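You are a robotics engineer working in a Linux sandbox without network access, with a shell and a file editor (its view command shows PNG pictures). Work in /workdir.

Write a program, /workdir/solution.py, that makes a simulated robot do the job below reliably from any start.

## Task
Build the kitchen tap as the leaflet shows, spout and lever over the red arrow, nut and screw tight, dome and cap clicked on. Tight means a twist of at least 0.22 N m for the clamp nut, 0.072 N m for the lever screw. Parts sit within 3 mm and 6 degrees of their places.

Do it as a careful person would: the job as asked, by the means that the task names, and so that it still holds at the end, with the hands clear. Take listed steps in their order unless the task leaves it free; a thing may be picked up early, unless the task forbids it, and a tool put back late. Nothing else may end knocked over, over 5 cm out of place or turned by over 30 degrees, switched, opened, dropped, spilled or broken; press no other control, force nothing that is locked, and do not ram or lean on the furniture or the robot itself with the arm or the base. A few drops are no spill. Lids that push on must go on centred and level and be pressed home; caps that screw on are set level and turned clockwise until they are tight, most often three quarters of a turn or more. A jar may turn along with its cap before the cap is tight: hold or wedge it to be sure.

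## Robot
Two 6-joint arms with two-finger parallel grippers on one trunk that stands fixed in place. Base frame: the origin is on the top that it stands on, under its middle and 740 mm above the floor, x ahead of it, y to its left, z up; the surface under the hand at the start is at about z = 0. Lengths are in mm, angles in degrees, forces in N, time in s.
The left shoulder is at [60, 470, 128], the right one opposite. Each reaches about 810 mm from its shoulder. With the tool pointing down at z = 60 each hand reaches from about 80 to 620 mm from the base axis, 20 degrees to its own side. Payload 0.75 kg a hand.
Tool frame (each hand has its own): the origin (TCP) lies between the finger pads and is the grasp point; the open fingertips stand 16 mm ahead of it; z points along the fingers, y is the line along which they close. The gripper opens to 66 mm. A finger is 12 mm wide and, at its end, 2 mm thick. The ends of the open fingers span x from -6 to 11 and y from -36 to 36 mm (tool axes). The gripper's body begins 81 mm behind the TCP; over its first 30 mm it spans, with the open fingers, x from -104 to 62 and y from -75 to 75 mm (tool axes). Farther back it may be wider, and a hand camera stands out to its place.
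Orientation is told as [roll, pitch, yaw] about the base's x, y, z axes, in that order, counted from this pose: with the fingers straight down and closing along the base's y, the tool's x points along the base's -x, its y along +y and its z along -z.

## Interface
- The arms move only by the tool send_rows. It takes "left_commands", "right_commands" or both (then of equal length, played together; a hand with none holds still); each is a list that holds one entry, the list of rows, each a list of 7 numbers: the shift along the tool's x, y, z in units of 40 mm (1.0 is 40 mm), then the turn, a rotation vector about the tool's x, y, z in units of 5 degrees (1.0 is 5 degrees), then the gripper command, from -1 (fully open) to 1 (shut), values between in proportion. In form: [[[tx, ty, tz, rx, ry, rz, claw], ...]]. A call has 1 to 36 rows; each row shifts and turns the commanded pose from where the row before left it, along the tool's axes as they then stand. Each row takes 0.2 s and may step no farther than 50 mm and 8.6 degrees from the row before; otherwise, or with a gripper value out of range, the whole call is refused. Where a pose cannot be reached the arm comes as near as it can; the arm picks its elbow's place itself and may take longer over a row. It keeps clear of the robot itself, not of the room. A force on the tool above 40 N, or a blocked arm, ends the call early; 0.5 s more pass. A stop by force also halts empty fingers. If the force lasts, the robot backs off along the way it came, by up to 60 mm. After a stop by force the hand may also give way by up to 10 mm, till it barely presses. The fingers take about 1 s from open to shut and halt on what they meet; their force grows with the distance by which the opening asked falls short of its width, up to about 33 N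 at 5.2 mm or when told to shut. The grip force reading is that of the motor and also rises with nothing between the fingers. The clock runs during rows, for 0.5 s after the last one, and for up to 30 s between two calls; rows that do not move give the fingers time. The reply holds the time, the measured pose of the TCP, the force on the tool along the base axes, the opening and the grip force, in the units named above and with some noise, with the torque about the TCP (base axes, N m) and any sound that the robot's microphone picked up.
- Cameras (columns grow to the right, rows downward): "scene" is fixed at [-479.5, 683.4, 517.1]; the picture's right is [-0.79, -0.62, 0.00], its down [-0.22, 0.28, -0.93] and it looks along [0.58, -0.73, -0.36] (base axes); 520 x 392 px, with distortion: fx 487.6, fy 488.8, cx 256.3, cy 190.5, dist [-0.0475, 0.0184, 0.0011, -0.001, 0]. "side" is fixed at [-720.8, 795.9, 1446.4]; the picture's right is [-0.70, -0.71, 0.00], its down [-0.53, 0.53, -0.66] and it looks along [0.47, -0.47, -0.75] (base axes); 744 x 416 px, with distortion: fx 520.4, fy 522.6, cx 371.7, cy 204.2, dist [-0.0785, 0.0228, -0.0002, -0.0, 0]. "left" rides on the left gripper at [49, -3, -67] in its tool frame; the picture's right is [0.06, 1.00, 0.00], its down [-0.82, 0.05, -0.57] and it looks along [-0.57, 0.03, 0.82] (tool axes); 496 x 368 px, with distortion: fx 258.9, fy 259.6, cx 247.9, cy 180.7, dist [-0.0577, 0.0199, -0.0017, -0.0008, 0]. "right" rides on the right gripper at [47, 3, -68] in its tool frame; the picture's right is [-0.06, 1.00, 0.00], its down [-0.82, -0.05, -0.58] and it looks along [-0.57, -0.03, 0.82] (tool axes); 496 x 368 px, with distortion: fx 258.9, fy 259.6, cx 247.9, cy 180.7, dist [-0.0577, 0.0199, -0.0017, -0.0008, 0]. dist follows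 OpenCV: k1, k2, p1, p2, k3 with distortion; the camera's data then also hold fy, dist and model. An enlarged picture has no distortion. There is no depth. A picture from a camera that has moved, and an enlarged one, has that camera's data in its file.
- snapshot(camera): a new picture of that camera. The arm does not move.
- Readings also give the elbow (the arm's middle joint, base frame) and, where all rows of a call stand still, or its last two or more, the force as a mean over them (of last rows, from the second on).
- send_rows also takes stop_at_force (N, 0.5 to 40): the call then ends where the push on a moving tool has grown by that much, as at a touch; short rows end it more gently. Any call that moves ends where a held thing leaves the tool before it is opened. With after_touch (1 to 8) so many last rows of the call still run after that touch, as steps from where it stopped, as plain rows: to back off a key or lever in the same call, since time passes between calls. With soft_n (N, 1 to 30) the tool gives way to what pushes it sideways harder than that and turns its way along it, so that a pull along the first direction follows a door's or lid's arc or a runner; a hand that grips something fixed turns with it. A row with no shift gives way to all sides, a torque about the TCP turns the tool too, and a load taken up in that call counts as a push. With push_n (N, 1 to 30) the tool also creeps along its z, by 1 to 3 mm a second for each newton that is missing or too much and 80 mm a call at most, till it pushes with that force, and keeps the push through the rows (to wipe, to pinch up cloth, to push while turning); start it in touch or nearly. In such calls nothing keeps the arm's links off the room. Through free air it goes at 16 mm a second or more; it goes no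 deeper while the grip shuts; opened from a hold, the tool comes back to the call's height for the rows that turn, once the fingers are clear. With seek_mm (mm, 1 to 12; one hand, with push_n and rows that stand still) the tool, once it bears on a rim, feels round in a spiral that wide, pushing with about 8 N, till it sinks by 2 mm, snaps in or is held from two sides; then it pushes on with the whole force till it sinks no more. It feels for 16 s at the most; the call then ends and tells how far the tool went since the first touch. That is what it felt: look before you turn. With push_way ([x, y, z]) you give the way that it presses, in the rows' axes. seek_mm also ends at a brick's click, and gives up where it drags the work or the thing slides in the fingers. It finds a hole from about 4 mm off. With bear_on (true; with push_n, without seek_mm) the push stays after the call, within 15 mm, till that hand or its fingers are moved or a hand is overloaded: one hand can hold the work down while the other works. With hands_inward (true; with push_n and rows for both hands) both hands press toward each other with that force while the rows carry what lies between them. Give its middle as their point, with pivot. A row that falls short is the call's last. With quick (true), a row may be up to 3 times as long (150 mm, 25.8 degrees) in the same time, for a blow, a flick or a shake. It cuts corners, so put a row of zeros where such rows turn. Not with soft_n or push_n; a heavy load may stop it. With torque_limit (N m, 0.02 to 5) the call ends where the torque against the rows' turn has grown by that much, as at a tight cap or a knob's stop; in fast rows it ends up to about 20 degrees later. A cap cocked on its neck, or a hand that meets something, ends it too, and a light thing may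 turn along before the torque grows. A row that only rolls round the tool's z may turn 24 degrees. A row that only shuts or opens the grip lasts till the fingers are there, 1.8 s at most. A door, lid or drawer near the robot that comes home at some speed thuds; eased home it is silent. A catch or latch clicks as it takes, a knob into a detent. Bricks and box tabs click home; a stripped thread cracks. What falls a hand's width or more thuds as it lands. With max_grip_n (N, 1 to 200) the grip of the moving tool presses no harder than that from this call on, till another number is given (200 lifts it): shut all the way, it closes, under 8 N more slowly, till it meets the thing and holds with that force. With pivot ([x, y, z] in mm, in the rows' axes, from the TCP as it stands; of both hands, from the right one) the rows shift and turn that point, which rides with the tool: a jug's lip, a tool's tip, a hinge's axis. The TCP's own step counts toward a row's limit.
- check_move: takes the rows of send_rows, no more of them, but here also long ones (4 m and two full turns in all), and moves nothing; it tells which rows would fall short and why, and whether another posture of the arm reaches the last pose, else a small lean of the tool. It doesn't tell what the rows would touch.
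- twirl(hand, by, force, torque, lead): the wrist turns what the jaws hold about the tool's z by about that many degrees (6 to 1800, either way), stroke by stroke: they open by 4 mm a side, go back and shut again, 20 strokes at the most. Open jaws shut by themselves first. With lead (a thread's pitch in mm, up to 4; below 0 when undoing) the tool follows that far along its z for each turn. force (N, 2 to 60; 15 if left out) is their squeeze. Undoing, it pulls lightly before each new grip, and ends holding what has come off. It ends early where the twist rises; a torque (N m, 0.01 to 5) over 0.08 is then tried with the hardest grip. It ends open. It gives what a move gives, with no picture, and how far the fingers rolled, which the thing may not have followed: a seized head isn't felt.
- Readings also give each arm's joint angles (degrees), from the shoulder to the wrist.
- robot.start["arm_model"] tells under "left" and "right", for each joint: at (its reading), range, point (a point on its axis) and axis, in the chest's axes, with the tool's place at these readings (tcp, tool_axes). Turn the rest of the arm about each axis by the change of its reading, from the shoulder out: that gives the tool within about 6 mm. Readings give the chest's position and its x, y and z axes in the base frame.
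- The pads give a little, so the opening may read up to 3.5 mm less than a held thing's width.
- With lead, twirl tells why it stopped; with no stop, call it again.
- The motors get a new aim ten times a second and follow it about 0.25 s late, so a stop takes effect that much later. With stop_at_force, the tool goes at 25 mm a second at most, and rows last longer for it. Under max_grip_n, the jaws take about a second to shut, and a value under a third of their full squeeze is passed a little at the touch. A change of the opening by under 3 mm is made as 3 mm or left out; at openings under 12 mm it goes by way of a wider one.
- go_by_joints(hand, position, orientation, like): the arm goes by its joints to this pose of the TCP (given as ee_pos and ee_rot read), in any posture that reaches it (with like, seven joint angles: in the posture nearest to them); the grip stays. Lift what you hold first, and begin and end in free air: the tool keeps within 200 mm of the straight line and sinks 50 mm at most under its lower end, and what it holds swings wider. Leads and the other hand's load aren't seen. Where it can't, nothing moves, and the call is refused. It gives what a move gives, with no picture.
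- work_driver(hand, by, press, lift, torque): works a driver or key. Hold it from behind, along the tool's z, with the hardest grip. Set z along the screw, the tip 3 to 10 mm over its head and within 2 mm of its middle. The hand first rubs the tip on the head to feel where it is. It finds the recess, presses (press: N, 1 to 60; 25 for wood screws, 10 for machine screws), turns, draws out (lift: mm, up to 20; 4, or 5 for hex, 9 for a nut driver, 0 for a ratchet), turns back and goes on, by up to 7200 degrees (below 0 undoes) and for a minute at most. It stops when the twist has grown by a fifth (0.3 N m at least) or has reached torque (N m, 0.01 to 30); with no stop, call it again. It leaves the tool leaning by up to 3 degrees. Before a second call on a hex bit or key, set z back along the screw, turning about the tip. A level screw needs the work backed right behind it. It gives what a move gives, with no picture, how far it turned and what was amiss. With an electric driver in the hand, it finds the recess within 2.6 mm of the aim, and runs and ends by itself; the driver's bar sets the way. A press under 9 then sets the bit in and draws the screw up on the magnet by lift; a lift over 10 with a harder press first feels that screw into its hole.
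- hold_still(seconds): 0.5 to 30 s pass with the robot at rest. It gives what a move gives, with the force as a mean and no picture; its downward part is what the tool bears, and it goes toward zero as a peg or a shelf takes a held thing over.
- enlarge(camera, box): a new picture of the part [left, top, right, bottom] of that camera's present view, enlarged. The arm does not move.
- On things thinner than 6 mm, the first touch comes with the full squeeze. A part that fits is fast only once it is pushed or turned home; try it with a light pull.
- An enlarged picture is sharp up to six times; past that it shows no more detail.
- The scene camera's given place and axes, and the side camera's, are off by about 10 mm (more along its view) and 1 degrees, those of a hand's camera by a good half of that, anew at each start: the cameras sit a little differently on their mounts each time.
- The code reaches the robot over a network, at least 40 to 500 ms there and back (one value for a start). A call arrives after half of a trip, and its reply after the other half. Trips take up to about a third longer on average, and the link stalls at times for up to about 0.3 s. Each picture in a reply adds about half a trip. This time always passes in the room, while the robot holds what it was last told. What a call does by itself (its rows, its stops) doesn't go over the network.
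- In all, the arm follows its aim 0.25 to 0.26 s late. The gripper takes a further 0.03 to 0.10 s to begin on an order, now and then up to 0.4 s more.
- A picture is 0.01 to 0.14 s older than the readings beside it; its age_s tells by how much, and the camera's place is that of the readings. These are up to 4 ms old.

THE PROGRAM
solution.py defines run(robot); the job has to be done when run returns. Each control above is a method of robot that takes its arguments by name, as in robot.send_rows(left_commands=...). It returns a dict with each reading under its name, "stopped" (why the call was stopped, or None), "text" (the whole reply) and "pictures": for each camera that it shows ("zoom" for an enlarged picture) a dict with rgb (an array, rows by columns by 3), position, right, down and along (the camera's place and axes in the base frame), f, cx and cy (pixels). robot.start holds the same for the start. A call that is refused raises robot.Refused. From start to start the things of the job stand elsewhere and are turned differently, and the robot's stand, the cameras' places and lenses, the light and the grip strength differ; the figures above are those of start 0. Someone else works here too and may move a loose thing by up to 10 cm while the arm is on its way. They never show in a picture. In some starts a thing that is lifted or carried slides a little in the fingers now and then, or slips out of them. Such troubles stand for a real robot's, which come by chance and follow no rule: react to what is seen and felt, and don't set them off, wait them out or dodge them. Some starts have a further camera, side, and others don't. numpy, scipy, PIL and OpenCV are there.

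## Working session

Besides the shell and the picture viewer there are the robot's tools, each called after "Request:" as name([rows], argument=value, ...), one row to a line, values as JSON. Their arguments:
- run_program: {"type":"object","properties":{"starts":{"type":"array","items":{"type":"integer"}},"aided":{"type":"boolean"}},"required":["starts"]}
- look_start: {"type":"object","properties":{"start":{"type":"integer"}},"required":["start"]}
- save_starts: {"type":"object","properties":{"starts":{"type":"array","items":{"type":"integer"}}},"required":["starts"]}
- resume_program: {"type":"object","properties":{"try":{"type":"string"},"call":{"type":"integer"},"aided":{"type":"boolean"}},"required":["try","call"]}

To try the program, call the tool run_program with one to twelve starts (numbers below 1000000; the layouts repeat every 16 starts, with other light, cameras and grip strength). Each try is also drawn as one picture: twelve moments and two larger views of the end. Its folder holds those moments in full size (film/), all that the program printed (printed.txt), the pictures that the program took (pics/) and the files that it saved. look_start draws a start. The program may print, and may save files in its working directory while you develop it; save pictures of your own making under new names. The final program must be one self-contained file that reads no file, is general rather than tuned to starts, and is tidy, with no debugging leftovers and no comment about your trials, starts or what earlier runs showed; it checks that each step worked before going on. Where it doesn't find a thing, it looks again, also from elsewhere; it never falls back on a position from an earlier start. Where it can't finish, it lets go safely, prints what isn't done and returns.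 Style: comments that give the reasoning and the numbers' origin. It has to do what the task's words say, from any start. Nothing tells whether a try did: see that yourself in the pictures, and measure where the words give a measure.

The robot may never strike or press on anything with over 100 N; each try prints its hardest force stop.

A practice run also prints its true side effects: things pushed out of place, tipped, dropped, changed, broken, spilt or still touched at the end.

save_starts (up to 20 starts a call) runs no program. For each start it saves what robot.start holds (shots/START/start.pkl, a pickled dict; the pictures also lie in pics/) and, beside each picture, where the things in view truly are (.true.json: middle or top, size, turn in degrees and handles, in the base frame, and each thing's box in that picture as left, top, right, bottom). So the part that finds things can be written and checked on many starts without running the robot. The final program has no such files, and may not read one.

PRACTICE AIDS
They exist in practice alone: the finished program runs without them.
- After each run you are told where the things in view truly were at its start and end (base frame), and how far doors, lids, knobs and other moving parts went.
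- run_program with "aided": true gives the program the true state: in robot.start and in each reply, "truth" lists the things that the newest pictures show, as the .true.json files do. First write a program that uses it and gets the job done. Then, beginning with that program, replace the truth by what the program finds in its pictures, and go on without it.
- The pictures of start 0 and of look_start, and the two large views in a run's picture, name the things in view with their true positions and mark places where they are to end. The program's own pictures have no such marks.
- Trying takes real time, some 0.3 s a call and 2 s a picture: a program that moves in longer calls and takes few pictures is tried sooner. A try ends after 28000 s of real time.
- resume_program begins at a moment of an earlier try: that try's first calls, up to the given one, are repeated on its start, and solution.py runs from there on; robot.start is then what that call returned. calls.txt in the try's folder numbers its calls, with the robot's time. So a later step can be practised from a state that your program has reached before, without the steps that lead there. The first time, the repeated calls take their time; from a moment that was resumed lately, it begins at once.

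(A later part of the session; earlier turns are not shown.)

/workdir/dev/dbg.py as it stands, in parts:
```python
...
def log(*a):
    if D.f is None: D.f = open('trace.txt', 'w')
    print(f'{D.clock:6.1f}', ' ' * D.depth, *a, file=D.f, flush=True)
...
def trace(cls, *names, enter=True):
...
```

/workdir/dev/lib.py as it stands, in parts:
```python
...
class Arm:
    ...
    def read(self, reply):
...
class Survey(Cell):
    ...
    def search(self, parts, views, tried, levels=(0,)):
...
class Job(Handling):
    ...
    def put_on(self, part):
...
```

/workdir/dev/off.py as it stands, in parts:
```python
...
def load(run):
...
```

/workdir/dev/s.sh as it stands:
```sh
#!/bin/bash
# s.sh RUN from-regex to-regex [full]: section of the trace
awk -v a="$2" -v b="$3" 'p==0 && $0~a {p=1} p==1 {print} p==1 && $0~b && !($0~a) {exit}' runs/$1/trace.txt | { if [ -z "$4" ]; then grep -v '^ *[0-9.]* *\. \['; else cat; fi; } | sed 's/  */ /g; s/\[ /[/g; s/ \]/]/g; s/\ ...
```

```bash
cd /workdir && awk '$1>=1258 && $1<=1278' runs/077_start2/trace.txt | sed 's/  */ /g' | cut -c1-170; echo; for r in 1 5 7 13; do grep -a -A12 "ASKEW.* cap " runs/077_start$r/trace.txt | grep -aE "BEST|take" | head -4 | cut -c1-200; done; grep -a -B4 "RESULT slip ring" runs/077_start2/trace.txt | cut -c1-150; grep -a -A8 "ASKEW.*slip ring" runs/077_start2/trace.txt | cut -c1-150
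```

```text
1258.2 . [ 0.3 0.1 -2.7] [-0.1 0.1 -0. ] got [ 0.6 0.2 -7. ] at [329.5 61.7 170.2] F [-0. 2. 1.] M [0.08 0.01 0.11] w 8.0
1258.2 settle True 1 [-0. -0.1 0.8] [-0.3 -0. 0. ]
1258.2 fit v230 screw Fit([329.6 61.5 184. ] h30.2 l0.2 s0.52 n32)
1258.2 hold change [-0.3 -0. 0. 0.1 -0.2 0. ] w 8.0 true ([331.0, 61.0, 180.0], 79.0, 10, [170.0, 190.0])
1258.2 fit v231 lever Fit([328.5 59.7 144. ] h90.9 l3.7 s0.78 n77)
1259.4 . [-0.5 -0.6 -0.9] [-0. 0. 0.] got [-0. -0.3 -1.5] at [329.7 61.2 168.7] F [-1. 4. -0.] M [0.08 0.02 0.06] w 8.0
1260.2 . [-0.5 -0.5 -0.9] [-0.1 0. -0. ] got [-0.1 0.1 -0.5] at [329.6 61.3 168.2] F [ 1. -1. 2.] M [0.15 0. 0.14] w 8.0
1261.0 . [-0.5 -0.5 -0.9] [-0.1 0. -0. ] got [-0.2 -0.5 -1.4] at [329.4 60.9 166.8] F [ 0. -1. 2.] M [ 0.09 -0.02 0.11] w 8.0
1261.8 . [-0.3 -0.3 -0.9] [-0.1 0. -0. ] got [-0.2 -0.4 -1.2] at [329.1 60.5 165.6] F [-0. -2. 4.] M [ 0.12 -0.01 0.14] w 8.0
1262.7 . [-0.2 -0.1 -0.9] [-0. 0. -0.] got [ 0. -0.1 -0.4] at [329.1 60.4 165.2] F [-1. -1. 2.] M [ 0.16 -0.02 0.12] w 8.0
1263.5 . [-0.2 -0. -0.9] [-0. 0. -0.1] got [ 0.2 -0.1 -0.3] at [329.3 60.3 164.9] F [ 1. -2. 2.] M [0.15 0. 0.12] w 8.0
1264.4 . [-0.3 0. -0.9] [-0. 0. -0.1] got [-1.1 -0.4 -2. ] at [328.3 59.9 162.8] F [-1. 6. -0.] M [ 0. -0.04 -0.01] w 8.0
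1265.2 . [ 0. 0. -0.9] [-0. -0.1 -0.1] got [-0.1 0. -0.1] at [328.2 59.9 162.7] F [-0. 4. 1.] M [ 0.02 -0.04 0.03] w 8.0
1266.0 . [ 0.1 0. -0.9] [-0. -0.1 -0.1] got [-0.2 -0. -0.1] at [328. 59.9 162.6] F [0. 0. 2.] M [ 0.14 -0.02 0.1 ] w 8.0
1266.9 . [ 0.1 0. -0.9] [ 0. -0.1 -0.1] got [ 0.5 0.3 -5.1] at [328.5 60.1 157.5] F [ 1. -4. 1.] M [0.11 0.02 0.11] w 8.0
1267.9 . [ 0. 0. -0.9] [-0.1 -0.1 -0. ] got [-0.3 0.3 -0.2] at [328.1 60.4 157.4] F [-1. 2. 0.] M [-0.02 0.02 0.02] w 8.0
1268.8 . [ 0.1 -0. -0.9] [-0.1 -0.1 -0. ] got [0. 0. 0.] at [328.1 60.4 157.4] F [-2. 4. 0.] M [0.02 0.05 0.07] w 8.0
1269.5 . [ 0.1 -0. -0.9] [-0.1 -0.1 -0. ] got [0. 0. 0.] at [328.1 60.4 157.4] F [-2. 4. 0.] M [0.06 0.02 0.03] w 8.0
1270.4 . [ 0.1 -0. -0.9] [-0.1 -0.1 -0. ] got [ 0. -0. -0.1] at [328.1 60.4 157.3] F [-1. 5. -0.] M [0.06 0.03 0.01] w 8.0
1271.2 . [ 0.1 -0. -0.9] [-0.1 -0.1 -0. ] got [ 0. -0.1 -0. ] at [328.2 60.3 157.3] F [-0. 2. 2.] M [0.12 0.04 0.08] w 8.0
1272.0 . [ 0.1 0. -0.9] [-0.1 -0. -0.1] got [ 0.3 -0.3 -0.6] at [328.5 59.9 156.7] F [ 1. -0. 2.] M [0.11 0.07 0.09] w 8.0
1272.8 . [ 0. 0. -0.9] [-0. 0. -0.1] got [ 0. -0. -0.1] at [328.5 59.9 156.6] F [-0. 2. 2.] M [0.17 0.09 0.09] w 8.0
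1273.8 . [ 0. 0. -0.9] [-0. 0. -0.1] got [ 0.1 -0.2 -0. ] at [328.7 59.7 156.6] F [-0. -0. 4.] M [0.12 0.11 0.14] w 8.0
1275.2 >> send_rows stopped in row 1 (left hand): the held thing left the tool; the commanded pose is now the measured one
1275.2 . [ 0. 0.1 -0.9] [ 0. 0. -0.1] got [-0.1 0.6 -4.6] at [328.5 60.3 152. ] F [ 0. -4. 0.] M [0.05 0.08 0.07] w 0.0
1275.2 sink 152.5 n 19 miss [-0.1 -0.2 0.5] [-0.4 0. -0.1] F [ 0. -4. 0.]
1275.2 sink 153.2 n 0 miss [-0.1 -0.2 1.2] [-0.4 0. -0.1] F [ 0. -4. 0.]
1276.1 . [ 0. 0. -2.] [-0.1 0. -0. ] got [ 0.3 -0.1 -0.5] at [328.9 60.2 151.5] F [ 2. -7. 5.] M [0.13 0.04 0.12] w 0.0
1276.9 . [-0.1 0. -2. ] [-0.1 0. -0. ] got [ 1.5 0.8 -0. ] at [330.4 61. 151.5] F [ 3. -8. 7.] M [0.13 0.01 0.09] w 0.0
1277.7 . [-0.6 -0.3 -2. ] [-0.1 0.2 -0.1] got [ 0.4 -0. -0.1] at [330.8 61. 151.4] F [ 2. -8. 10.] M [0.14 0.01 0.07] w 0.0
1277.7 sink 146.2 n 3 miss [-2.3 -0.9 -5.2] [-0.3 0.9 -0.3] F [ 2. -8. 10.]
1277.7 pic 232 ([335.0, 65.0, 165.0], 107.0, 76, [157.0, 173.0])
1277.7 let_go(left,20) #915

1860.0     BEST v264 cap Fit([337.7 108.2  62.6] h-8.3 l90.9 s0.53 n30) mark [329.3 109.4  62.5] true ([332.0, 52.0, 170.0], 123.0, 14, [161.0, 178.0]) [('cap', 0.53)]
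1866.4     BEST v265 cap Fit([343.3 106.6  57.5] h-3.0 l93.3 s0.37 n21) mark [334.9 107.   57.1] true ([332.0, 52.0, 170.0], 123.0, 14, [161.0, 178.0]) [('cap', 0.37)]
1877.1     BEST v266 cap Fit([320.5  -4.7  57.8] h-89.9 l88.3 s0.59 n34) mark [320.5 -13.2  58. ] true ([332.0, 52.0, 170.0], 123.0, 14, [161.0, 178.0]) [('cap', 0.59)]
1938.5     BEST v238 cap Fit([316.6 -68.8  57.5] h-89.5 l92.8 s0.55 n32) mark [316.5 -60.3  57.1] true ([325.0, 25.0, 168.0], 74.0, 16, [159.0, 177.0]) [('cap', 0.55)]
1940.8     BEST v239 cap Fit([311.2 -46.   60.6] h179.3 l90.0 s0.25 n12) mark [319.7 -46.1  60.6] true ([325.0, 25.0, 168.0], 74.0, 16, [159.0, 177.0]) [('cap', 0.25)]
1942.5     BEST v240 cap Fit([385.8 -36.6  57.5] h0.2 l91.9 s0.57 n33) mark [377.3 -36.6  57.2] true ([325.0, 25.0, 168.0], 74.0, 16, [159.0, 177.0]) [('cap', 0.57)]
1392.9     BEST v195 cap Fit([266.  -59.6  60.7] h-89.4 l90.6 s0.60 n35) mark [265.9 -51.1  60.6] true ([283.0, 15.0, 170.0], 119.0, 13, [161.0, 178.0]) [('cap', 0.6)]
1394.5     BEST v196 cap Fit([277.1 -33.3  60.8] h-178.9 l90.0 s0.24 n14) mark [285.6 -33.2  60.8] true ([283.0, 15.0, 170.0], 119.0, 13, [161.0, 178.0]) [('cap', 0.24)]
1398.1     BEST v197 cap Fit([235.3  11.   64.2] h-179.6 l86.8 s0.64 n37) mark [226.8  10.9  64.6] true ([283.0, 15.0, 170.0], 119.0, 13, [161.0, 178.0]) [('cap', 0.64)]
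1796.6     BEST v226 cap Fit([263.1 -71.2  60.6] h-89.4 l91.7 s0.55 n32) mark [263.  -62.7  60.3] true ([278.0, 16.0, 170.0], 58.0, 15, [161.0, 179.0]) [('cap', 0.55)]
1799.8     BEST v227 cap Fit([279.4 -31.5  63.7] h-0.2 l90.4 s0.36 n21) mark [270.9 -31.4  63.6] true ([278.0, 16.0, 170.0], 58.0, 15, [161.0, 179.0]) [('cap', 0.36)]
1809.8     BEST v228 cap Fit([280.3  48.   64.7] h3.4 l91.5 s0.60 n35) mark [271.9  47.5  64.4] true ([278.0, 16.0, 170.0], 58.0, 15, [161.0, 179.0]) [('cap', 0.6)]
 524.3  locate -> True
 524.3  find_straight(slip ring) #374
 525.3   fit v152 slip ring Fit([329.7  61.6 104.8] h90.7 l0.4 s0.48 n42)
 525.3  find_straight -> [329.7  61.6 104.8] h90.2 l0.4
 525.3  RESULT slip ring [-0.  -0.2 -2.2] h0.0 l0.4 ([511.0, 11.0, 3.0], -14.0, 180, [0.0, 5.0]) 
 504.5   ASKEW [144, 146, 148] slip ring Fit([329.4  62.6 108.5] h89.4 l17.6 s0.47 n171) true ([511.0, 11.0, 3.0], -14.0, 180, [0.0, 5.0])
 504.5   find_straight(slip ring) #368
 517.9    fit v149 slip ring Fit([328.9  62.2 101.1] h89.8 l1.9 s0.66 n57)
 520.6    fit v150 slip ring Fit([329.7  62.2 106.1] h89.0 l1.3 s0.25 n22)
 524.3    fit v151 slip ring Fit([329.7  61.5 104.9] h90.4 l0.4 s0.48 n42)
 524.3   find_straight -> [329.7  61.5 104.9] h90.2 l0.4
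 524.3  locate(slip ring) #374
 524.3  locate -> True
 524.3  find_straight(slip ring) #374
```

```bash
cd /workdir && export OMP_NUM_THREADS=1; python3 dev/pv.py 3 0.8 077_start2 230 231 232r 149 150 077_start0 131; grep -a -n -B3 -A3 "out of reach" runs/077_start3/trace.txt | cut -c1-260 | head -40
```

```text
1509-1904.6  locate -> True
1510-1904.6  bring(cap) #1596
1511-1904.6   take(right,cap,[-5.2  9.  -3.2] h-60.0 l40.0) #1596
1512:1907.7    >> send_rows right hand out of reach, approached as far as the arm can: row 5 (row 5: the arm would meet the robot's body; short by 14.0 mm and 6.0 degrees)
1513:1907.7    !! take the right arm was stopped on its way: out of reach
1514:1907.7   !! bring the right arm was stopped on its way: out of reach
1515-1907.7  recover() #1597
1516-1909.9   grip [47.8] 200 w 48.0 F [2. 1. 1.] tip [ 179.5 -402.    60.2]
1517-1912.1  ===== cap ([177.0, -408.0, 5.0], 173.0, 180, [0.0, 11.0]) #1600
--
1521-1912.1  locate -> True
1522-1912.1  bring(cap) #1600
1523-1912.1   take(right,cap,[-5.2  9.  -3.2] h-60.0 l40.0) #1600
1524:1914.3    >> send_rows right hand out of reach, approached as far as the arm can: row 2 (row 2: the arm would meet the robot's body; short by 25.0 mm and 3.0 degrees)
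1525:1914.3    !! take the right arm was stopped on its way: out of reach
1526:1914.3   !! bring the right arm was stopped on its way: out of reach
1527-1914.3  recover() #1601
1528-1916.5   grip [47.8] 200 w 48.0 F [ 1. -0.  2.] tip [ 180.4 -402.2   73.4]
1529-1918.5  ===== cap ([177.0, -408.0, 5.0], 173.0, 180, [0.0, 11.0]) #1604
--
1533-1918.5  locate -> True
1534-1918.5  bring(cap) #1604
1535-1918.5   take(right,cap,[-5.2  9.  -3.2] h-60.0 l40.0) #1604
1536:1920.6    >> send_rows right hand out of reach, approached as far as the arm can: row 2 (row 2: the arm would meet the robot's body; short by 10.0 mm and 0.0 degrees)
1537:1920.6    !! take the right arm was stopped on its way: out of reach
1538:1920.6   !! bring the right arm was stopped on its way: out of reach
1539-1920.6  recover() #1605
1540-1922.8   grip [47.8] 200 w 48.0 F [1. 1. 1.] tip [ 180.1 -403.3   80.1]
1541-1925.0  ===== cap ([177.0, -408.0, 5.0], 173.0, 180, [0.0, 11.0]) #1608
--
1546-1925.0   locate -> True
1547-1925.0   bring(cap) #1608
1548-1925.0    take(right,cap,[-5.2  9.  -3.2] h-60.0 l40.0) #1608
1549:1927.3     >> send_rows right hand out of reach, approached as far as the arm can: row 2 (row 2: the arm would meet the robot's body; short by 5.0 mm and 0.0 degrees)
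1550:1927.3     !! take the right arm was stopped on its way: out of reach
1551:1927.3    !! bring the right arm was stopped on its way: out of reach
1552:1927.3   !! clear_away the right arm was stopped on its way: out of reach
1553-1927.3  recover() #1609
1554-1929.6   grip [47.8] 200 w 48.0 F [2. 2. 1.] tip [ 182.3 -403.1   79.2]
1555-1931.6  ===== cap ([177.0, -408.0, 5.0], 173.0, 180, [0.0, 11.0]) #1612
```

View /workdir/v/a.png

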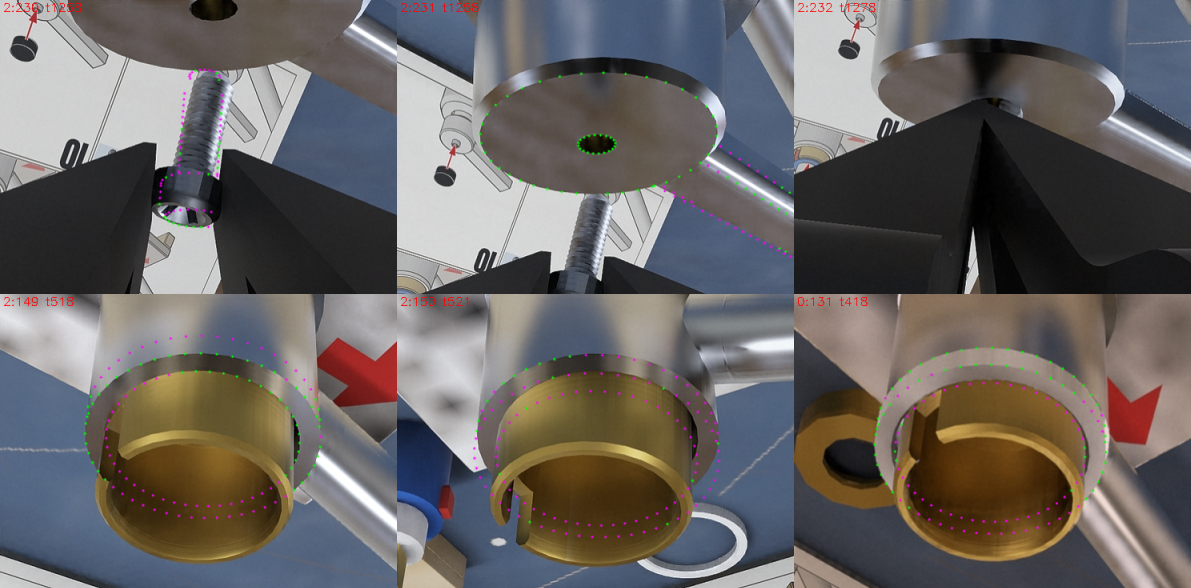

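```bash
cd /workdir && cat > dev/t50.py <<'E'
import glob,re,collections,sys
rows=[]; multi=[]; dz=[]
for f in sorted(glob.glob('runs/0[3-9]*/trace.txt')):
    run=f.split('/')[1]
    if int(run[:3])<33: continue
    L=[l for l in open(f,errors='ignore').read().split('\n')]
    for i,l in enumerate(L):
        if 'put_on(screw)' in l:
            fits=[];sinks=0;tilts=[]
            for k in L[i+1:]:
                if 'let_go' in k or '!!' in k: break
                m=re.search(r'fit v(\d+) screw .* s([\d.]+) n(\d+)',k)
                if m: fits.append((int(m[1]),float(m[2])))
                m=re.search(r'hold change.*true \(\[.*?\], \S+, (\d+)',k)
                if m: tilts.append(int(m[1]))
            if len(fits)>1: rows.append((tilts[1] if len(tilts)>1 else -1,run,fits[1],len(fits)//2))
        m=re.search(r'RESULT slip ring \[([^\]]*)\].*, 109.0\]',l)
        if m:
            dz.append(float(m[1].split()[2]))
        if 'RESULT' in l and 'screw' not in l and int(run[:3])<76:
            k=i-1; fs=[]
            while 'fit v' in L[k] or ' grip ' in L[k]: fs+=[L[k]]*('fit v' in L[k]); k-=1
            if len(fs)>1: multi.append((run,[re.sub(' +',' ',x)[-62:] for x in fs[::-1]],l[-60:]))
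for r in sorted(rows): print(r,end='; ')
print(); print(sorted(dz)); 
for m in multi: print(m)
E
python3 dev/t50.py
```

```text
(0, '034_start114', (184, 0.81), 1); (0, '034_start117', (155, 0.78), 4); (0, '038_start123', (155, 0.82), 2); (0, '038_start124', (163, 0.84), 1); (0, '038_start125', (179, 0.86), 1); (0, '038_start128', (157, 0.88), 7); (0, '041_start130', (162, 0.75), 1); (0, '041_start132', (157, 0.89), 1); (0, '049_start225', (157, 0.9), 1); (1, '034_start111', (159, 0.73), 1); (1, '034_start112', (180, 0.87), 1); (1, '034_start113', (157, 0.77), 1); (1, '034_start118', (165, 0.77), 2); (1, '034_start119', (164, 0.84), 3); (1, '038_start121', (151, 0.78), 4); (1, '038_start122', (156, 0.85), 1); (1, '038_start126', (161, 0.75), 1); (1, '038_start127', (159, 0.83), 1); (1, '038_start128', (181, 0.7), 1); (1, '038_start129', (159, 0.84), 4); (1, '041_start131', (228, 0.83), 1); (1, '041_start134', (164, 0.78), 1); (1, '041_start136', (164, 0.74), 1); (1, '041_start138', (155, 0.83), 7); (1, '041_start138', (179, 0.76), 1); (1, '041_start139', (150, 0.83), 1); (1, '041_start168', (155, 0.84), 2); (1, '049_start224', (157, 0.69), 1); (1, '049_start227', (158, 0.84), 1); (1, '049_start228', (168, 0.89), 1); (1, '049_start229', (210, 0.85), 1); (1, '049_start230', (164, 0.85), 1); (1, '049_start231', (161, 0.68), 1); (1, '049_start232', (163, 0.8), 1); (1, '049_start233', (159, 0.77), 1); (1, '076_start0', (291, 0.77), 7); (1, '077_start0', (170, 0.61), 3); (1, '077_start1', (228, 0.81), 1); (1, '077_start13', (192, 0.8), 1); (1, '077_start3', (184, 0.89), 7); (1, '077_start7', (163, 0.76), 1); (2, '034_start115', (160, 0.84), 1); (2, '041_start143', (167, 0.76), 1); (2, '041_start152', (154, 0.81), 1); (2, '049_start226', (170, 0.82), 1); (2, '077_start12', (312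, 0.84), 2); (4, '077_start5', (192, 0.9), 1); (10, '077_start2', (230, 0.52), 1); (11, '049_start226', (164, 0.5), 1); 
[-1.4, -1.4, -1.4, -1.3, -1.2, -1.2, -1.2, -1.2, -1.2, -1.1, -1.0, -1.0, -1.0, -1.0, -1.0, -1.0, -1.0, -0.9, -0.9, -0.9, -0.9, -0.9, -0.9, -0.9, -0.9, -0.8, -0.8, -0.8, -0.8, -0.8, -0.8, -0.8, -0.8, -0.8, -0.8, -0.7, -0.7, -0.7, -0.7, -0.7, -0.7, -0.7, -0.7, -0.7, -0.7, -0.7, -0.7, -0.6, -0.6, -0.6, -0.5, -0.5, -0.5, -0.5, -0.5, -0.4, -0.4, -0.4, -0.4, -0.3, -0.3, -0.2]
('038_start129', ['.0 fit v201 lever Fit([330.9 61.2 145.1] h86.0 l4.4 s0.39 n62)', '.1 fit v202 lever Fit([332.3 62.3 143.9] h88.9 l1.3 s0.55 n86)'], '.2 l1.3 ([330.0, 94.0, 153.0], 88.0, 0, [144.0, 162.0]) snap')
```

```bash
cd /workdir && cat dev/ins.py | head -30; for r in 077_start3 076_start0 077_start0; do echo "== $r"; W=150 dev/s.sh $r 'put_on\\(screw' 'tighten' | grep -aE "put_on|fit v|sink|hold|pic|!!" | awk '/put_on/{n++} n>=1' | tail -48; done 2>/dev/null | cut -c1-150
```

```text
import re,glob,sys
for f in sorted(glob.glob('runs/0[345]*/trace.txt')):
    if len(sys.argv)>1 and not any(a in f for a in sys.argv[1:]): continue
    L=open(f).read().split('\n')
    for i,l in enumerate(L):
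        if 'put_on(screw)' in l:
            j=i+1; out=[]
            while j<len(L) and 'tighten(screw' not in L[j] and '!! put_on' not in L[j]:
                m=re.search(r'sink ([\d.]+) n (\d+) miss \[(.*?)\].*F \[(.*?)\]',L[j])
                if m:
                    mm=[float(x) for x in m[3].split()]; F=[float(x) for x in m[4].split()]
                    out.append(f"{float(m[1])-mm[2]:.1f}(n{m[2]},F{F[2]:.0f})")
                m=re.search(r'pic \d+ \(\[(.*?)\], (.*?), (\d+), \[(.*?),',L[j])
                if m: out.append(f"| held foot {m[4]} t{m[3]}")
                j+=1
            k=j; pics=[]
            while k<len(L) and len(pics)<3:
                m=re.search(r'pic \d+ \(\[(.*?)\], (.*?), (\d+), \[(.*?),',L[k])
                if m: pics.append(f"{m[4]} t{m[3]}")
                k+=1
            print(f[5:-10],' '.join(out),'| free',pics)
== 077_start3
1107.4 put_on(screw) #815
1119.5 fit v183 screw Fit([281 10.1 190.2] h-89.9 l2.1 s0.87 n55)
1119.5 hold change [-1.5 -1.5 0 0.1 -0 0.1] w 7.8 true ([280, 10, 185], -74, 3, [176, 194])
1122.4 fit v184 screw Fit([280.6 9.9 185.7] h-90.3 l1.2 s0.89 n56)
1122.4 hold change [0.3 -0.8 -0 -0 0.3 -0] w 7.8 true ([279, 10, 181], -74, 1, [172, 190])
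1122.4 fit v185 lever Fit([281.1 9.4 144.3] h89.2 l3.8 s0.91 n59)
1143.0 sink 152.5 n 25 miss [-0.3 0.8 -2.4] [0.3 0.2 -0.2] F [0 1 7]
1146.4 fit v186 screw Fit([281.6 11 191.4] h-89.8 l2.4 s0.69 n44)
1146.4 hold change [2 -1.7 -0 0.2 0.1 0.4] w 7.8 true ([280, 11, 186], -74, 5, [177, 196])
1151.0 fit v187 screw Fit([280.8 9.4 184.4] h-90.4 l0.9 s0.73 n47)
1151.0 hold change [0.6 -0.6 -0 -0 -0 -0.1] w 7.8 true ([280, 10, 180], -74, 4, [170, 189])
1151.0 fit v188 lever Fit([280.9 9.2 144.4] h89.1 l3.9 s0.86 n56)
1175.0 sink 152.5 n 29 miss [-0 0.6 -4.4] [0.4 -0 -0] F [-1 3 7]
1178.5 fit v189 screw Fit([281.3 11.1 190.1] h-89.9 l0.8 s0.77 n48)
1178.5 hold change [0.5 0.1 0 -0.2 -0.2 -0.5] w 7.8 true ([280, 11, 185], -74, 2, [176, 194])
1181.5 fit v190 screw Fit([279.9 9.9 187.1] h-89.9 l1.3 s0.81 n50)
1181.5 hold change [1.1 -0.5 -0 0.3 -0 0.6] w 7.8 true ([279, 10, 182], -74, 3, [173, 191])
1181.5 fit v191 lever Fit([280.7 9.4 144.3] h88.4 l4.0 s0.89 n59)
1201.1 sink 152.5 n 24 miss [0.1 0.5 -4.8] [0.4 -0.2 -0.1] F [1 0 8]
1204.4 fit v192 screw Fit([281.5 10.9 189.2] h-90.1 l1.0 s0.83 n52)
1204.4 hold change [1 -0.6 -0 -0.1 0.2 -0.3] w 7.8 true ([280, 11, 184], -74, 2, [175, 194])
1209.2 fit v193 screw Fit([279.8 8.9 183.2] h-90.2 l1.7 s0.78 n49)
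1209.2 hold change [-0.7 -1.5 0 0.2 0.2 0.3] w 7.8 true ([278, 9, 178], -74, 3, [169, 188])
1209.2 fit v194 lever Fit([280.7 9.1 144.6] h89.4 l4.1 s0.86 n55)
1229.8 sink 152.5 n 25 miss [-0.4 0.5 -2] [0.2 -0.1 -0.1] F [2 -2 7]
1233.3 fit v195 screw Fit([282.6 10.8 191] h-89.9 l0.5 s0.68 n42)
1233.3 hold change [0.7 -0.4 -0 -0 -0.2 -0.1] w 7.8 true ([282, 10, 186], -72, 7, [176, 196])
1238.1 fit v196 screw Fit([279.5 9.8 183.1] h-90.4 l0.8 s0.73 n43)
1238.1 hold change [-0.5 -0.6 0 -0.1 0.2 -0.3] w 7.8 true ([278, 9, 179], -73, 7, [169, 188])
1238.1 fit v197 lever Fit([280.6 9.4 144.6] h88.3 l3.8 s0.92 n58)
1250.7 sink 152.5 n 15 miss [-0.3 0.9 -9.3] [0.4 -0 -0.3] F [2 -2 8]
1254.0 fit v198 screw Fit([280.3 11.1 187.8] h-90.2 l0.3 s0.72 n43)
1254.0 hold change [0.3 -0.7 -0 -0 0.2 -0] w 7.8 true ([279, 11, 184], -73, 6, [174, 193])
1257.8 fit v199 screw Fit([280.2 9.8 184] h-90.2 l0.2 s0.72 n43)
1257.8 hold change [-0.1 -0.4 0 0 -0.3 0.1] w 7.8 true ([279, 10, 180], -73, 6, [170, 190])
1257.8 fit v200 lever Fit([280.7 9.3 144.5] h88.3 l4.0 s0.92 n58)
1271.1 sink 152.5 n 16 miss [-0.4 0.4 -8.5] [0.1 0.1 0.2] F [1 -2 7]
1274.1 fit v201 screw Fit([280.5 10.1 188.3] h-90.2 l0.4 s0.66 n41)
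1274.1 hold change [0.6 -0.7 -0 -0.1 -0.1 -0.1] w 7.8 true ([279, 10, 183], -73, 5, [174, 193])
1276.5 fit v202 screw Fit([281.1 9 186.2] h-90.1 l0.2 s0.77 n47)
1276.5 hold change [-0.3 0.2 -0 0.1 0.3 0.2] w 7.8 true ([280, 9, 182], -72, 5, [172, 191])
1276.5 fit v203 lever Fit([280.8 9.1 144.7] h89.6 l4.0 s0.90 n57)
1294.6 sink 152.5 n 22 miss [-0.2 0.2 -0.8] [0.1 0.1 0.2] F [2 -2 9]
1294.6 sink 153.2 n 0 miss [-0.2 0.2 -0.1] [0.1 0.1 0.2] F [2 -2 9]
1294.6 sink 146.2 n 0 miss [-0.2 0.2 -7.1] [0.1 0.1 0.2] F [2 -2 9]
1294.6 pic 204 ([280, 10, 163], -20, 1, [154, 172])
== 076_start0
1156.1 put_on(screw) #937
1165.4 fit v290 screw Fit([231.4 63.7 203.1] h45.1 l1.0 s0.75 n49)
1165.4 hold change [0.9 -0.1 -0 -0.1 0 -0.2] w 7.8 true ([231, 65, 198], 60, 2, [189, 208])
1170.0 fit v291 screw Fit([231.3 60.2 185.9] h45.0 l0.5 s0.77 n49)
1170.0 hold change [-0.5 0 -0 -0 0 -0.1] w 7.8 true ([231, 62, 181], 60, 1, [172, 191])
1170.0 fit v292 lever Fit([229.3 60.5 143.9] h91.4 l5.9 s0.15 n14)
1181.5 sink 152.5 n 14 miss [0.4 -0.2 -3.7] [-0.2 0.1 -0.1] F [-1 -3 7]
1184.5 fit v293 screw Fit([230.4 60.2 190.5] h44.8 l0.2 s0.74 n46)
1184.5 hold change [-0.1 -0 0 -0 0.1 -0.1] w 7.8 true ([230, 62, 186], 60, 1, [177, 195])
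1186.9 fit v294 screw Fit([230.9 60.5 185.8] h44.8 l0.5 s0.77 n48)
1186.9 hold change [-0.5 -0.2 0 0.2 -0.1 0.4] w 7.8 true ([231, 62, 181], 60, 1, [172, 190])
1186.9 fit v295 lever Fit([229.5 60.9 143.7] h91.1 l5.8 s0.20 n19)
1204.0 sink 152.5 n 21 miss [-0.8 0.2 -4.7] [-0.1 0.3 -0.1] F [-1 -7 9]
1207.0 fit v296 screw Fit([230.3 63.6 193.5] h45.0 l0.7 s0.75 n48)
1207.0 hold change [0.5 0.3 0 -0 -0.5 -0.1] w 7.8 true ([230, 65, 189], 60, 1, [180, 198])
1211.6 fit v297 screw Fit([231.9 59.2 185.6] h45.1 l0.4 s0.75 n47)
1211.6 hold change [-0.2 0.1 -0 -0 0.2 -0] w 7.8 true ([232, 61, 181], 60, 1, [172, 190])
1211.6 fit v298 lever Fit([230.3 60.5 143.7] h90.6 l4.9 s0.15 n15)
1228.0 sink 152.5 n 20 miss [0.6 0.1 -4.2] [-0 0.2 0] F [-0 -6 8]
1231.0 fit v299 screw Fit([230.5 61.3 192.5] h44.7 l0.4 s0.70 n45)
1231.0 hold change [0 0.1 0 -0.1 0.1 -0.2] w 7.8 true ([230, 63, 188], 60, 1, [179, 197])
1234.1 fit v300 screw Fit([231.5 60 183.4] h45.0 l0.5 s0.74 n46)
1234.1 hold change [-0.3 -0.2 0 -0 0.3 -0.1] w 7.8 true ([231, 62, 179], 60, 0, [170, 188])
1234.1 fit v301 lever Fit([228.7 59.4 142.4] h91.0 l5.0 s0.15 n15)
1249.5 sink 152.5 n 19 miss [-0.9 -0 -4] [0 0.4 -0] F [-1 -8 9]
1252.7 fit v302 screw Fit([230.8 62.6 194.8] h45.0 l0.4 s0.82 n51)
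1252.7 hold change [0.3 0.1 0 0.1 -0.4 0.3] w 7.8 true ([230, 64, 190], 60, 1, [181, 199])
1254.9 fit v303 screw Fit([231.9 60.5 186.6] h44.9 l0.5 s0.75 n48)
1254.9 hold change [-0.3 0 -0 0 0 0] w 7.8 true ([232, 62, 182], 60, 1, [173, 191])
1254.9 fit v304 lever Fit([231 59.1 143.8] h91.4 l5.1 s0.12 n13)
1269.6 sink 152.5 n 18 miss [0.3 -0.2 -4.3] [-0.4 -0 -0] F [-2 -7 8]
1272.7 fit v305 screw Fit([229.7 62.4 196] h44.9 l1.2 s0.80 n51)
1272.7 hold change [0.5 0.6 0 0.1 0 0.4] w 7.8 true ([229, 64, 191], 60, 1, [182, 200])
1276.6 fit v306 screw Fit([231.5 60.1 182.8] h44.9 l0.2 s0.72 n46)
1276.6 hold change [-0.5 -0.1 0 -0.1 0.1 -0.2] w 7.8 true ([231, 62, 178], 60, 1, [169, 187])
1276.6 fit v307 lever Fit([227.8 59.3 142.4] h91.2 l4.8 s0.19 n18)
1291.3 sink 152.5 n 18 miss [-0.6 -0.3 -4.3] [-0.2 0.2 -0.2] F [-1 -5 9]
1294.4 fit v308 screw Fit([232.7 62 190.3] h45.1 l0.5 s0.77 n50)
1294.4 hold change [-0.1 0.4 -0 -0 -0 -0] w 7.8 true ([232, 64, 185], 60, 1, [176, 195])
1297.5 fit v309 screw Fit([232.1 60.6 184.1] h44.9 l0.2 s0.78 n49)
1297.5 hold change [-0.4 0.3 -0 0 0.2 0.2] w 7.8 true ([232, 62, 180], 60, 0, [171, 189])
1297.5 fit v310 lever Fit([228.6 59.5 142.6] h91.1 l4.9 s0.17 n17)
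1317.1 sink 152.5 n 24 miss [0.4 0.4 -0.2] [-0.1 -0.1 0.1] F [-2 -6 7]
1317.1 sink 153.2 n 0 miss [0.4 0.4 0.5] [-0.1 -0.1 0.1] F [-2 -6 7]
1317.9 sink 146.2 n 1 miss [0.3 0.5 -6.6] [0.1 0.2 -0.1] F [-2 -6 9]
1317.9 pic 311 ([230, 60, 162], 60, 0, [153, 171])
== 077_start0
 889.2 put_on(screw) #688
 904.4 fit v169 screw Fit([228.2 62.2 202.7] h44.8 l2.3 s0.71 n44)
 904.4 hold change [-0.7 0.3 -0 -0.8 0.5 -1.7] w 7.7 true ([228, 64, 198], 24, 3, [189, 207])
 907.4 fit v170 screw Fit([231 60.4 186.3] h45.2 l1.0 s0.61 n37)
 907.4 hold change [0.9 -0.6 -0 0.1 0 0.2] w 7.7 true ([230, 62, 183], 25, 1, [174, 192])
 907.4 fit v171 lever Fit([230.1 58.1 144.2] h91.2 l3.7 s0.78 n90)
 923.6 sink 152.5 n 20 miss [-0.4 0.9 -2.6] [-0.5 0.2 -0.5] F [0 -10 11]
 935.4 fit v172 screw Fit([228 62.8 198.7] h-90.2 l0.3 s0.76 n48)
 935.4 hold change [-0.3 0.2 -0 0.4 -0.4 0.9] w 7.7 true ([226, 64, 194], -110, 1, [185, 203])
 938.2 fit v173 screw Fit([232.1 59.6 185.8] h-89.9 l1.1 s0.94 n58)
 938.2 hold change [0.7 -0.8 -0 0.2 0.2 0.3] w 7.7 true ([230, 61, 182], -110, 1, [173, 191])
 938.2 fit v174 lever Fit([231.1 59.3 144.2] h90.4 l3.9 s0.88 n56)
 954.5 sink 152.5 n 20 miss [-0.1 0 -3.9] [0.4 0.1 -0.2] F [-1 1 8]
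 966.8 fit v175 screw Fit([230.5 62.8 198.8] h45.2 l1.4 s0.57 n35)
 966.8 hold change [-0.2 -1.5 0 -0 -0 -0.2] w 7.8 true ([230, 64, 194], 26, 4, [185, 204])
 969.8 fit v176 screw Fit([231.1 59.1 186.8] h44.9 l1.8 s0.65 n39)
 969.8 hold change [1 -1.9 -0 0.1 0.2 0.2] w 7.8 true ([231, 60, 182], 26, 3, [173, 192])
 969.8 fit v177 lever Fit([230 58.2 144.5] h91.2 l4.1 s0.78 n87)
 986.8 sink 152.5 n 21 miss [-0.3 -0.3 -0.7] [-1.4 -0.1 -0.5] F [-0 -8 9]
 986.8 sink 153.2 n 0 miss [-0.3 -0.3 -0] [-1.4 -0.1 -0.5] F [-0 -8 9]
 986.8 sink 146.2 n 0 miss [-0.3 -0.3 -7] [-1.4 -0.1 -0.5] F [-0 -8 9]
 986.8 pic 178 ([230, 60, 162], 26, 0, [153, 171])
```

```bash
cd /workdir && cat > dev/t51.py <<'E'
import pickle,sys,numpy as np
L=pickle.load(open(f'runs/{sys.argv[1]}/log.pkl','rb')); last=None; lasti=0
for i,(n,kw,r) in enumerate(L):
    for t in r.get('truth',[]):
        if t['name']==sys.argv[2]:
            if last is None or np.linalg.norm(np.subtract(t['centre'],last))>4: print(i,r.get('clock'),t['centre'],t['yaw'],t['tilt'],'prev seen',lasti); last=t['centre']
            lasti=i
E
python3 dev/t51.py 076_start0 'tap lever'; awk '$1>=860 && $1<=910' runs/076_start0/trace.txt | sed 's/  */ /g' | cut -c1-190 | tail -42
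```

```text
0 0.0 [315.0, -24.0, 7.0] -67.0 6 prev seen 0
636 802.2 [314.0, -22.0, 35.0] -68.0 5 prev seen 635
638 807.4 [228.0, 93.0, 181.0] -89.0 2 prev seen 637
640 809.1 [229.0, 94.0, 176.0] -89.0 3 prev seen 639
648 814.8 [230.0, 93.0, 170.0] -89.0 3 prev seen 647
653 818.8 [229.0, 93.0, 164.0] -89.0 3 prev seen 652
657 822.0 [229.0, 93.0, 157.0] -89.0 3 prev seen 656
661 825.8 [229.0, 93.0, 151.0] -89.0 4 prev seen 660
679 864.3 [68.0, 2.0, 7.0] -98.0 6 prev seen 678
 864.3 >> send_rows heard: thud
 864.3 grip [20.6] w 20.9 F [ 1. -6. 3.] tip [232. 61.1 200.8]
 864.3 peek 164
 864.3 DROP screw from [ -1. -0.4 202.6] ([239.0, -372.0, 3.0], 37.0, 80, [-4.0, 11.0]) #681
 864.3 recover() #681
 866.6 grip [30.9] 200 w 30.9 F [ 0. -3. 2.] tip [231.3 61.2 200. ]
 868.8 ===== screw ([239.0, -372.0, 3.0], 37.0, 80, [-4.0, 11.0]) #684
 868.8 feel_screw() #684
 874.9 . [ 0.5 -0.4 -7.4] [-0.5 0.1 -0.2] got [ 0.6 -0.8 -7.4] at [231.2 59.4 181.2] F [ 0. -2. 4.] M [0.22 0.07 0.01] w 0.0
 875.7 . [ 0. 0.2 -1. ] [-0.1 -0.1 0.1] got [ 0.1 -0. -0.1] at [231.3 59.3 181.1] F [0. 1. 1.] M [ 0.17 0.02 -0.01] w 0.0
 876.5 . [-0. 0.2 -1. ] [-0.1 -0. 0.1] got [ 0.1 0. -0.5] at [231.4 59.4 180.6] F [ 1. -2. 3.] M [0.2 0.06 0.01] w 0.0
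 877.3 . [-0.1 0.2 -0.7] [-0.1 -0.1 0.1] got [-0.1 -0.1 -1. ] at [231.3 59.2 179.6] F [ 0. -3. 3.] M [ 0.21 -0.03 0.04] w 0.0
 877.3 settle True 4 [-0.1 0.4 -1.5] [-0.1 -0.1 0.1]
 878.1 . [ 0. 0.1 -1. ] [-0. -0. 0.] got [ 0.1 0. -1.6] at [231.4 59.3 178. ] F [ 1. -2. 3.] M [ 0.21 0.03 -0.01] w 0.0
 878.9 . [ 0. 0.1 -1. ] [-0.1 -0. 0. ] got [-0.2 1.1 -2.6] at [231.2 60.3 175.4] F [ 1. -3. 3.] M [0.2 0.03 0.04] w 0.0
 879.7 . [ 0. -0.2 -1. ] [-0.1 -0.1 0. ] got [-0.1 -0.2 -1.1] at [231.1 60.1 174.3] F [ 1. -2. 3.] M [ 0.2 0.04 -0.01] w 0.0
 880.5 . [ 0. -0.1 -1. ] [-0.1 -0.1 0. ] got [ 0.1 -0.3 -0.1] at [231.2 59.8 174.2] F [-0. -1. 2.] M [ 0.19 0.03 -0.01] w 0.0
 881.3 . [ 0. 0. -1.] [-0.1 -0. 0. ] got [0. 0. 0.] at [231.2 59.8 174.2] F [ 0. -1. 3.] M [0.19 0.01 0. ] w 0.0
 882.1 . [ 0. 0. -1.] [-0.1 -0. 0. ] got [ 0.3 -0.3 -1.3] at [231.5 59.5 172.9] F [ 1. -2. 3.] M [ 0.15 0. -0.02] w 0.0
 882.9 . [-0. 0. -1.] [-0. -0. 0.] got [-0.2 0. -1.8] at [231.3 59.6 171.1] F [ 1. -2. 3.] M [0.23 0.02 0. ] w 0.0
 883.7 . [ 0. 0. -1.] [-0.1 -0. 0. ] got [ 0.1 -0.1 -0.3] at [231.4 59.4 170.8] F [ 1. -1. 3.] M [ 0.12 0.13 -0.01] w 0.0
 884.5 . [ 0. 0. -1.] [-0. 0. -0.1] got [-0. 0. -0.7] at [231.4 59.4 170.1] F [ 1. -2. 3.] M [ 0.13 0.1 -0.07] w 0.0
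 885.5 . [ 0. 0. -1.] [-0. 0. -0.1] got [-0.3 0.8 -2.6] at [231.1 60.3 167.5] F [ 0. -2. 2.] M [0.11 0. 0.04] w 0.0
 886.3 . [ 0. -0.2 -1. ] [-0.1 -0. -0. ] got [-0.7 0. -1.5] at [230.4 60.3 166. ] F [ 0. -3. 3.] M [ 0.17 0.06 -0.01] w 0.0
 887.1 . [ 0.3 -0.2 -1. ] [-0.1 -0.1 0.1] got [ 0.1 -0.1 -0. ] at [230.5 60.2 166. ] F [ 0. -1. 2.] M [0.19 0.03 0. ] w 0.0
 887.9 . [ 0.3 -0.2 -1. ] [-0.1 -0.1 0.1] got [ 1. -0.4 -2. ] at [231.5 59.8 164. ] F [ 2. -3. 2.] M [ 0.14 0.06 -0.01] w 0.0
 888.6 . [-0. 0. -1.] [-0.1 -0. -0.1] got [ 0.2 -0.4 -0.1] at [231.7 59.4 163.9] F [ 1. -1. 3.] M [ 0.13 0.08 -0.01] w 0.0
 889.5 . [-0.1 0. -1. ] [-0. 0. -0.1] got [-0.4 0.2 -0.9] at [231.3 59.7 163. ] F [ 2. -2. 3.] M [0.15 0.13 0.01] w 0.0
 890.2 . [ 0. 0. -1.] [-0. 0. -0.1] got [-0.5 -0.3 -0.3] at [230.8 59.3 162.7] F [ 1. -2. 2.] M [ 0.18 -0.02 -0.01] w 0.0
 891.0 . [ 0.1 0.1 -0.9] [-0. -0. 0.] got [ 0.2 -0.3 0.2] at [231. 59. 162.9] F [ 1. -2. 3.] M [0.19 0.03 0. ] w 0.0
 891.8 . [ 0. 0.2 -1. ] [ 0. -0. 0.1] got [ 0.4 -0.5 -0. ] at [231.4 58.5 162.8] F [ 1. -1. 3.] M [0.16 0.13 0.01] w 0.0
 892.6 . [ 0. 0.5 -1. ] [ 0.1 0. -0. ] got [ 0.1 0.3 -1.8] at [231.5 58.8 161.1] F [ 2. -2. 2.] M [ 0.18 0.12 -0.03] w 0.0
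 892.6 sink 162.1 n 19 miss [-0.3 0.9 1. ] [ 0.2 0. -0.1] F [ 2. -2. 2.]
 894.8 !! feel_screw the screw is not in the lever
 894.8 RESULT screw none ([239.0, -372.0, 3.0], 37.0, 80, [-4.0, 11.0])
 894.8 recover() #710
 897.6 grip [10.] 200 w 9.9 F [ 0. -0. 1.] tip [231.4 57.6 184.8]
 900.0 ===== screw ([239.0, -372.0, 3.0], 37.0, 80, [-4.0, 11.0]) #713
 900.0 locate(screw) #713
 905.5 grip [66.] w 65.7 F [-1. 6. -3.] tip [226.5 67.9 278.3]
 905.5 search(.,.,.,(0,50.00)) #720
 905.5 inspect([297. 35. 0.],screw) #720
```

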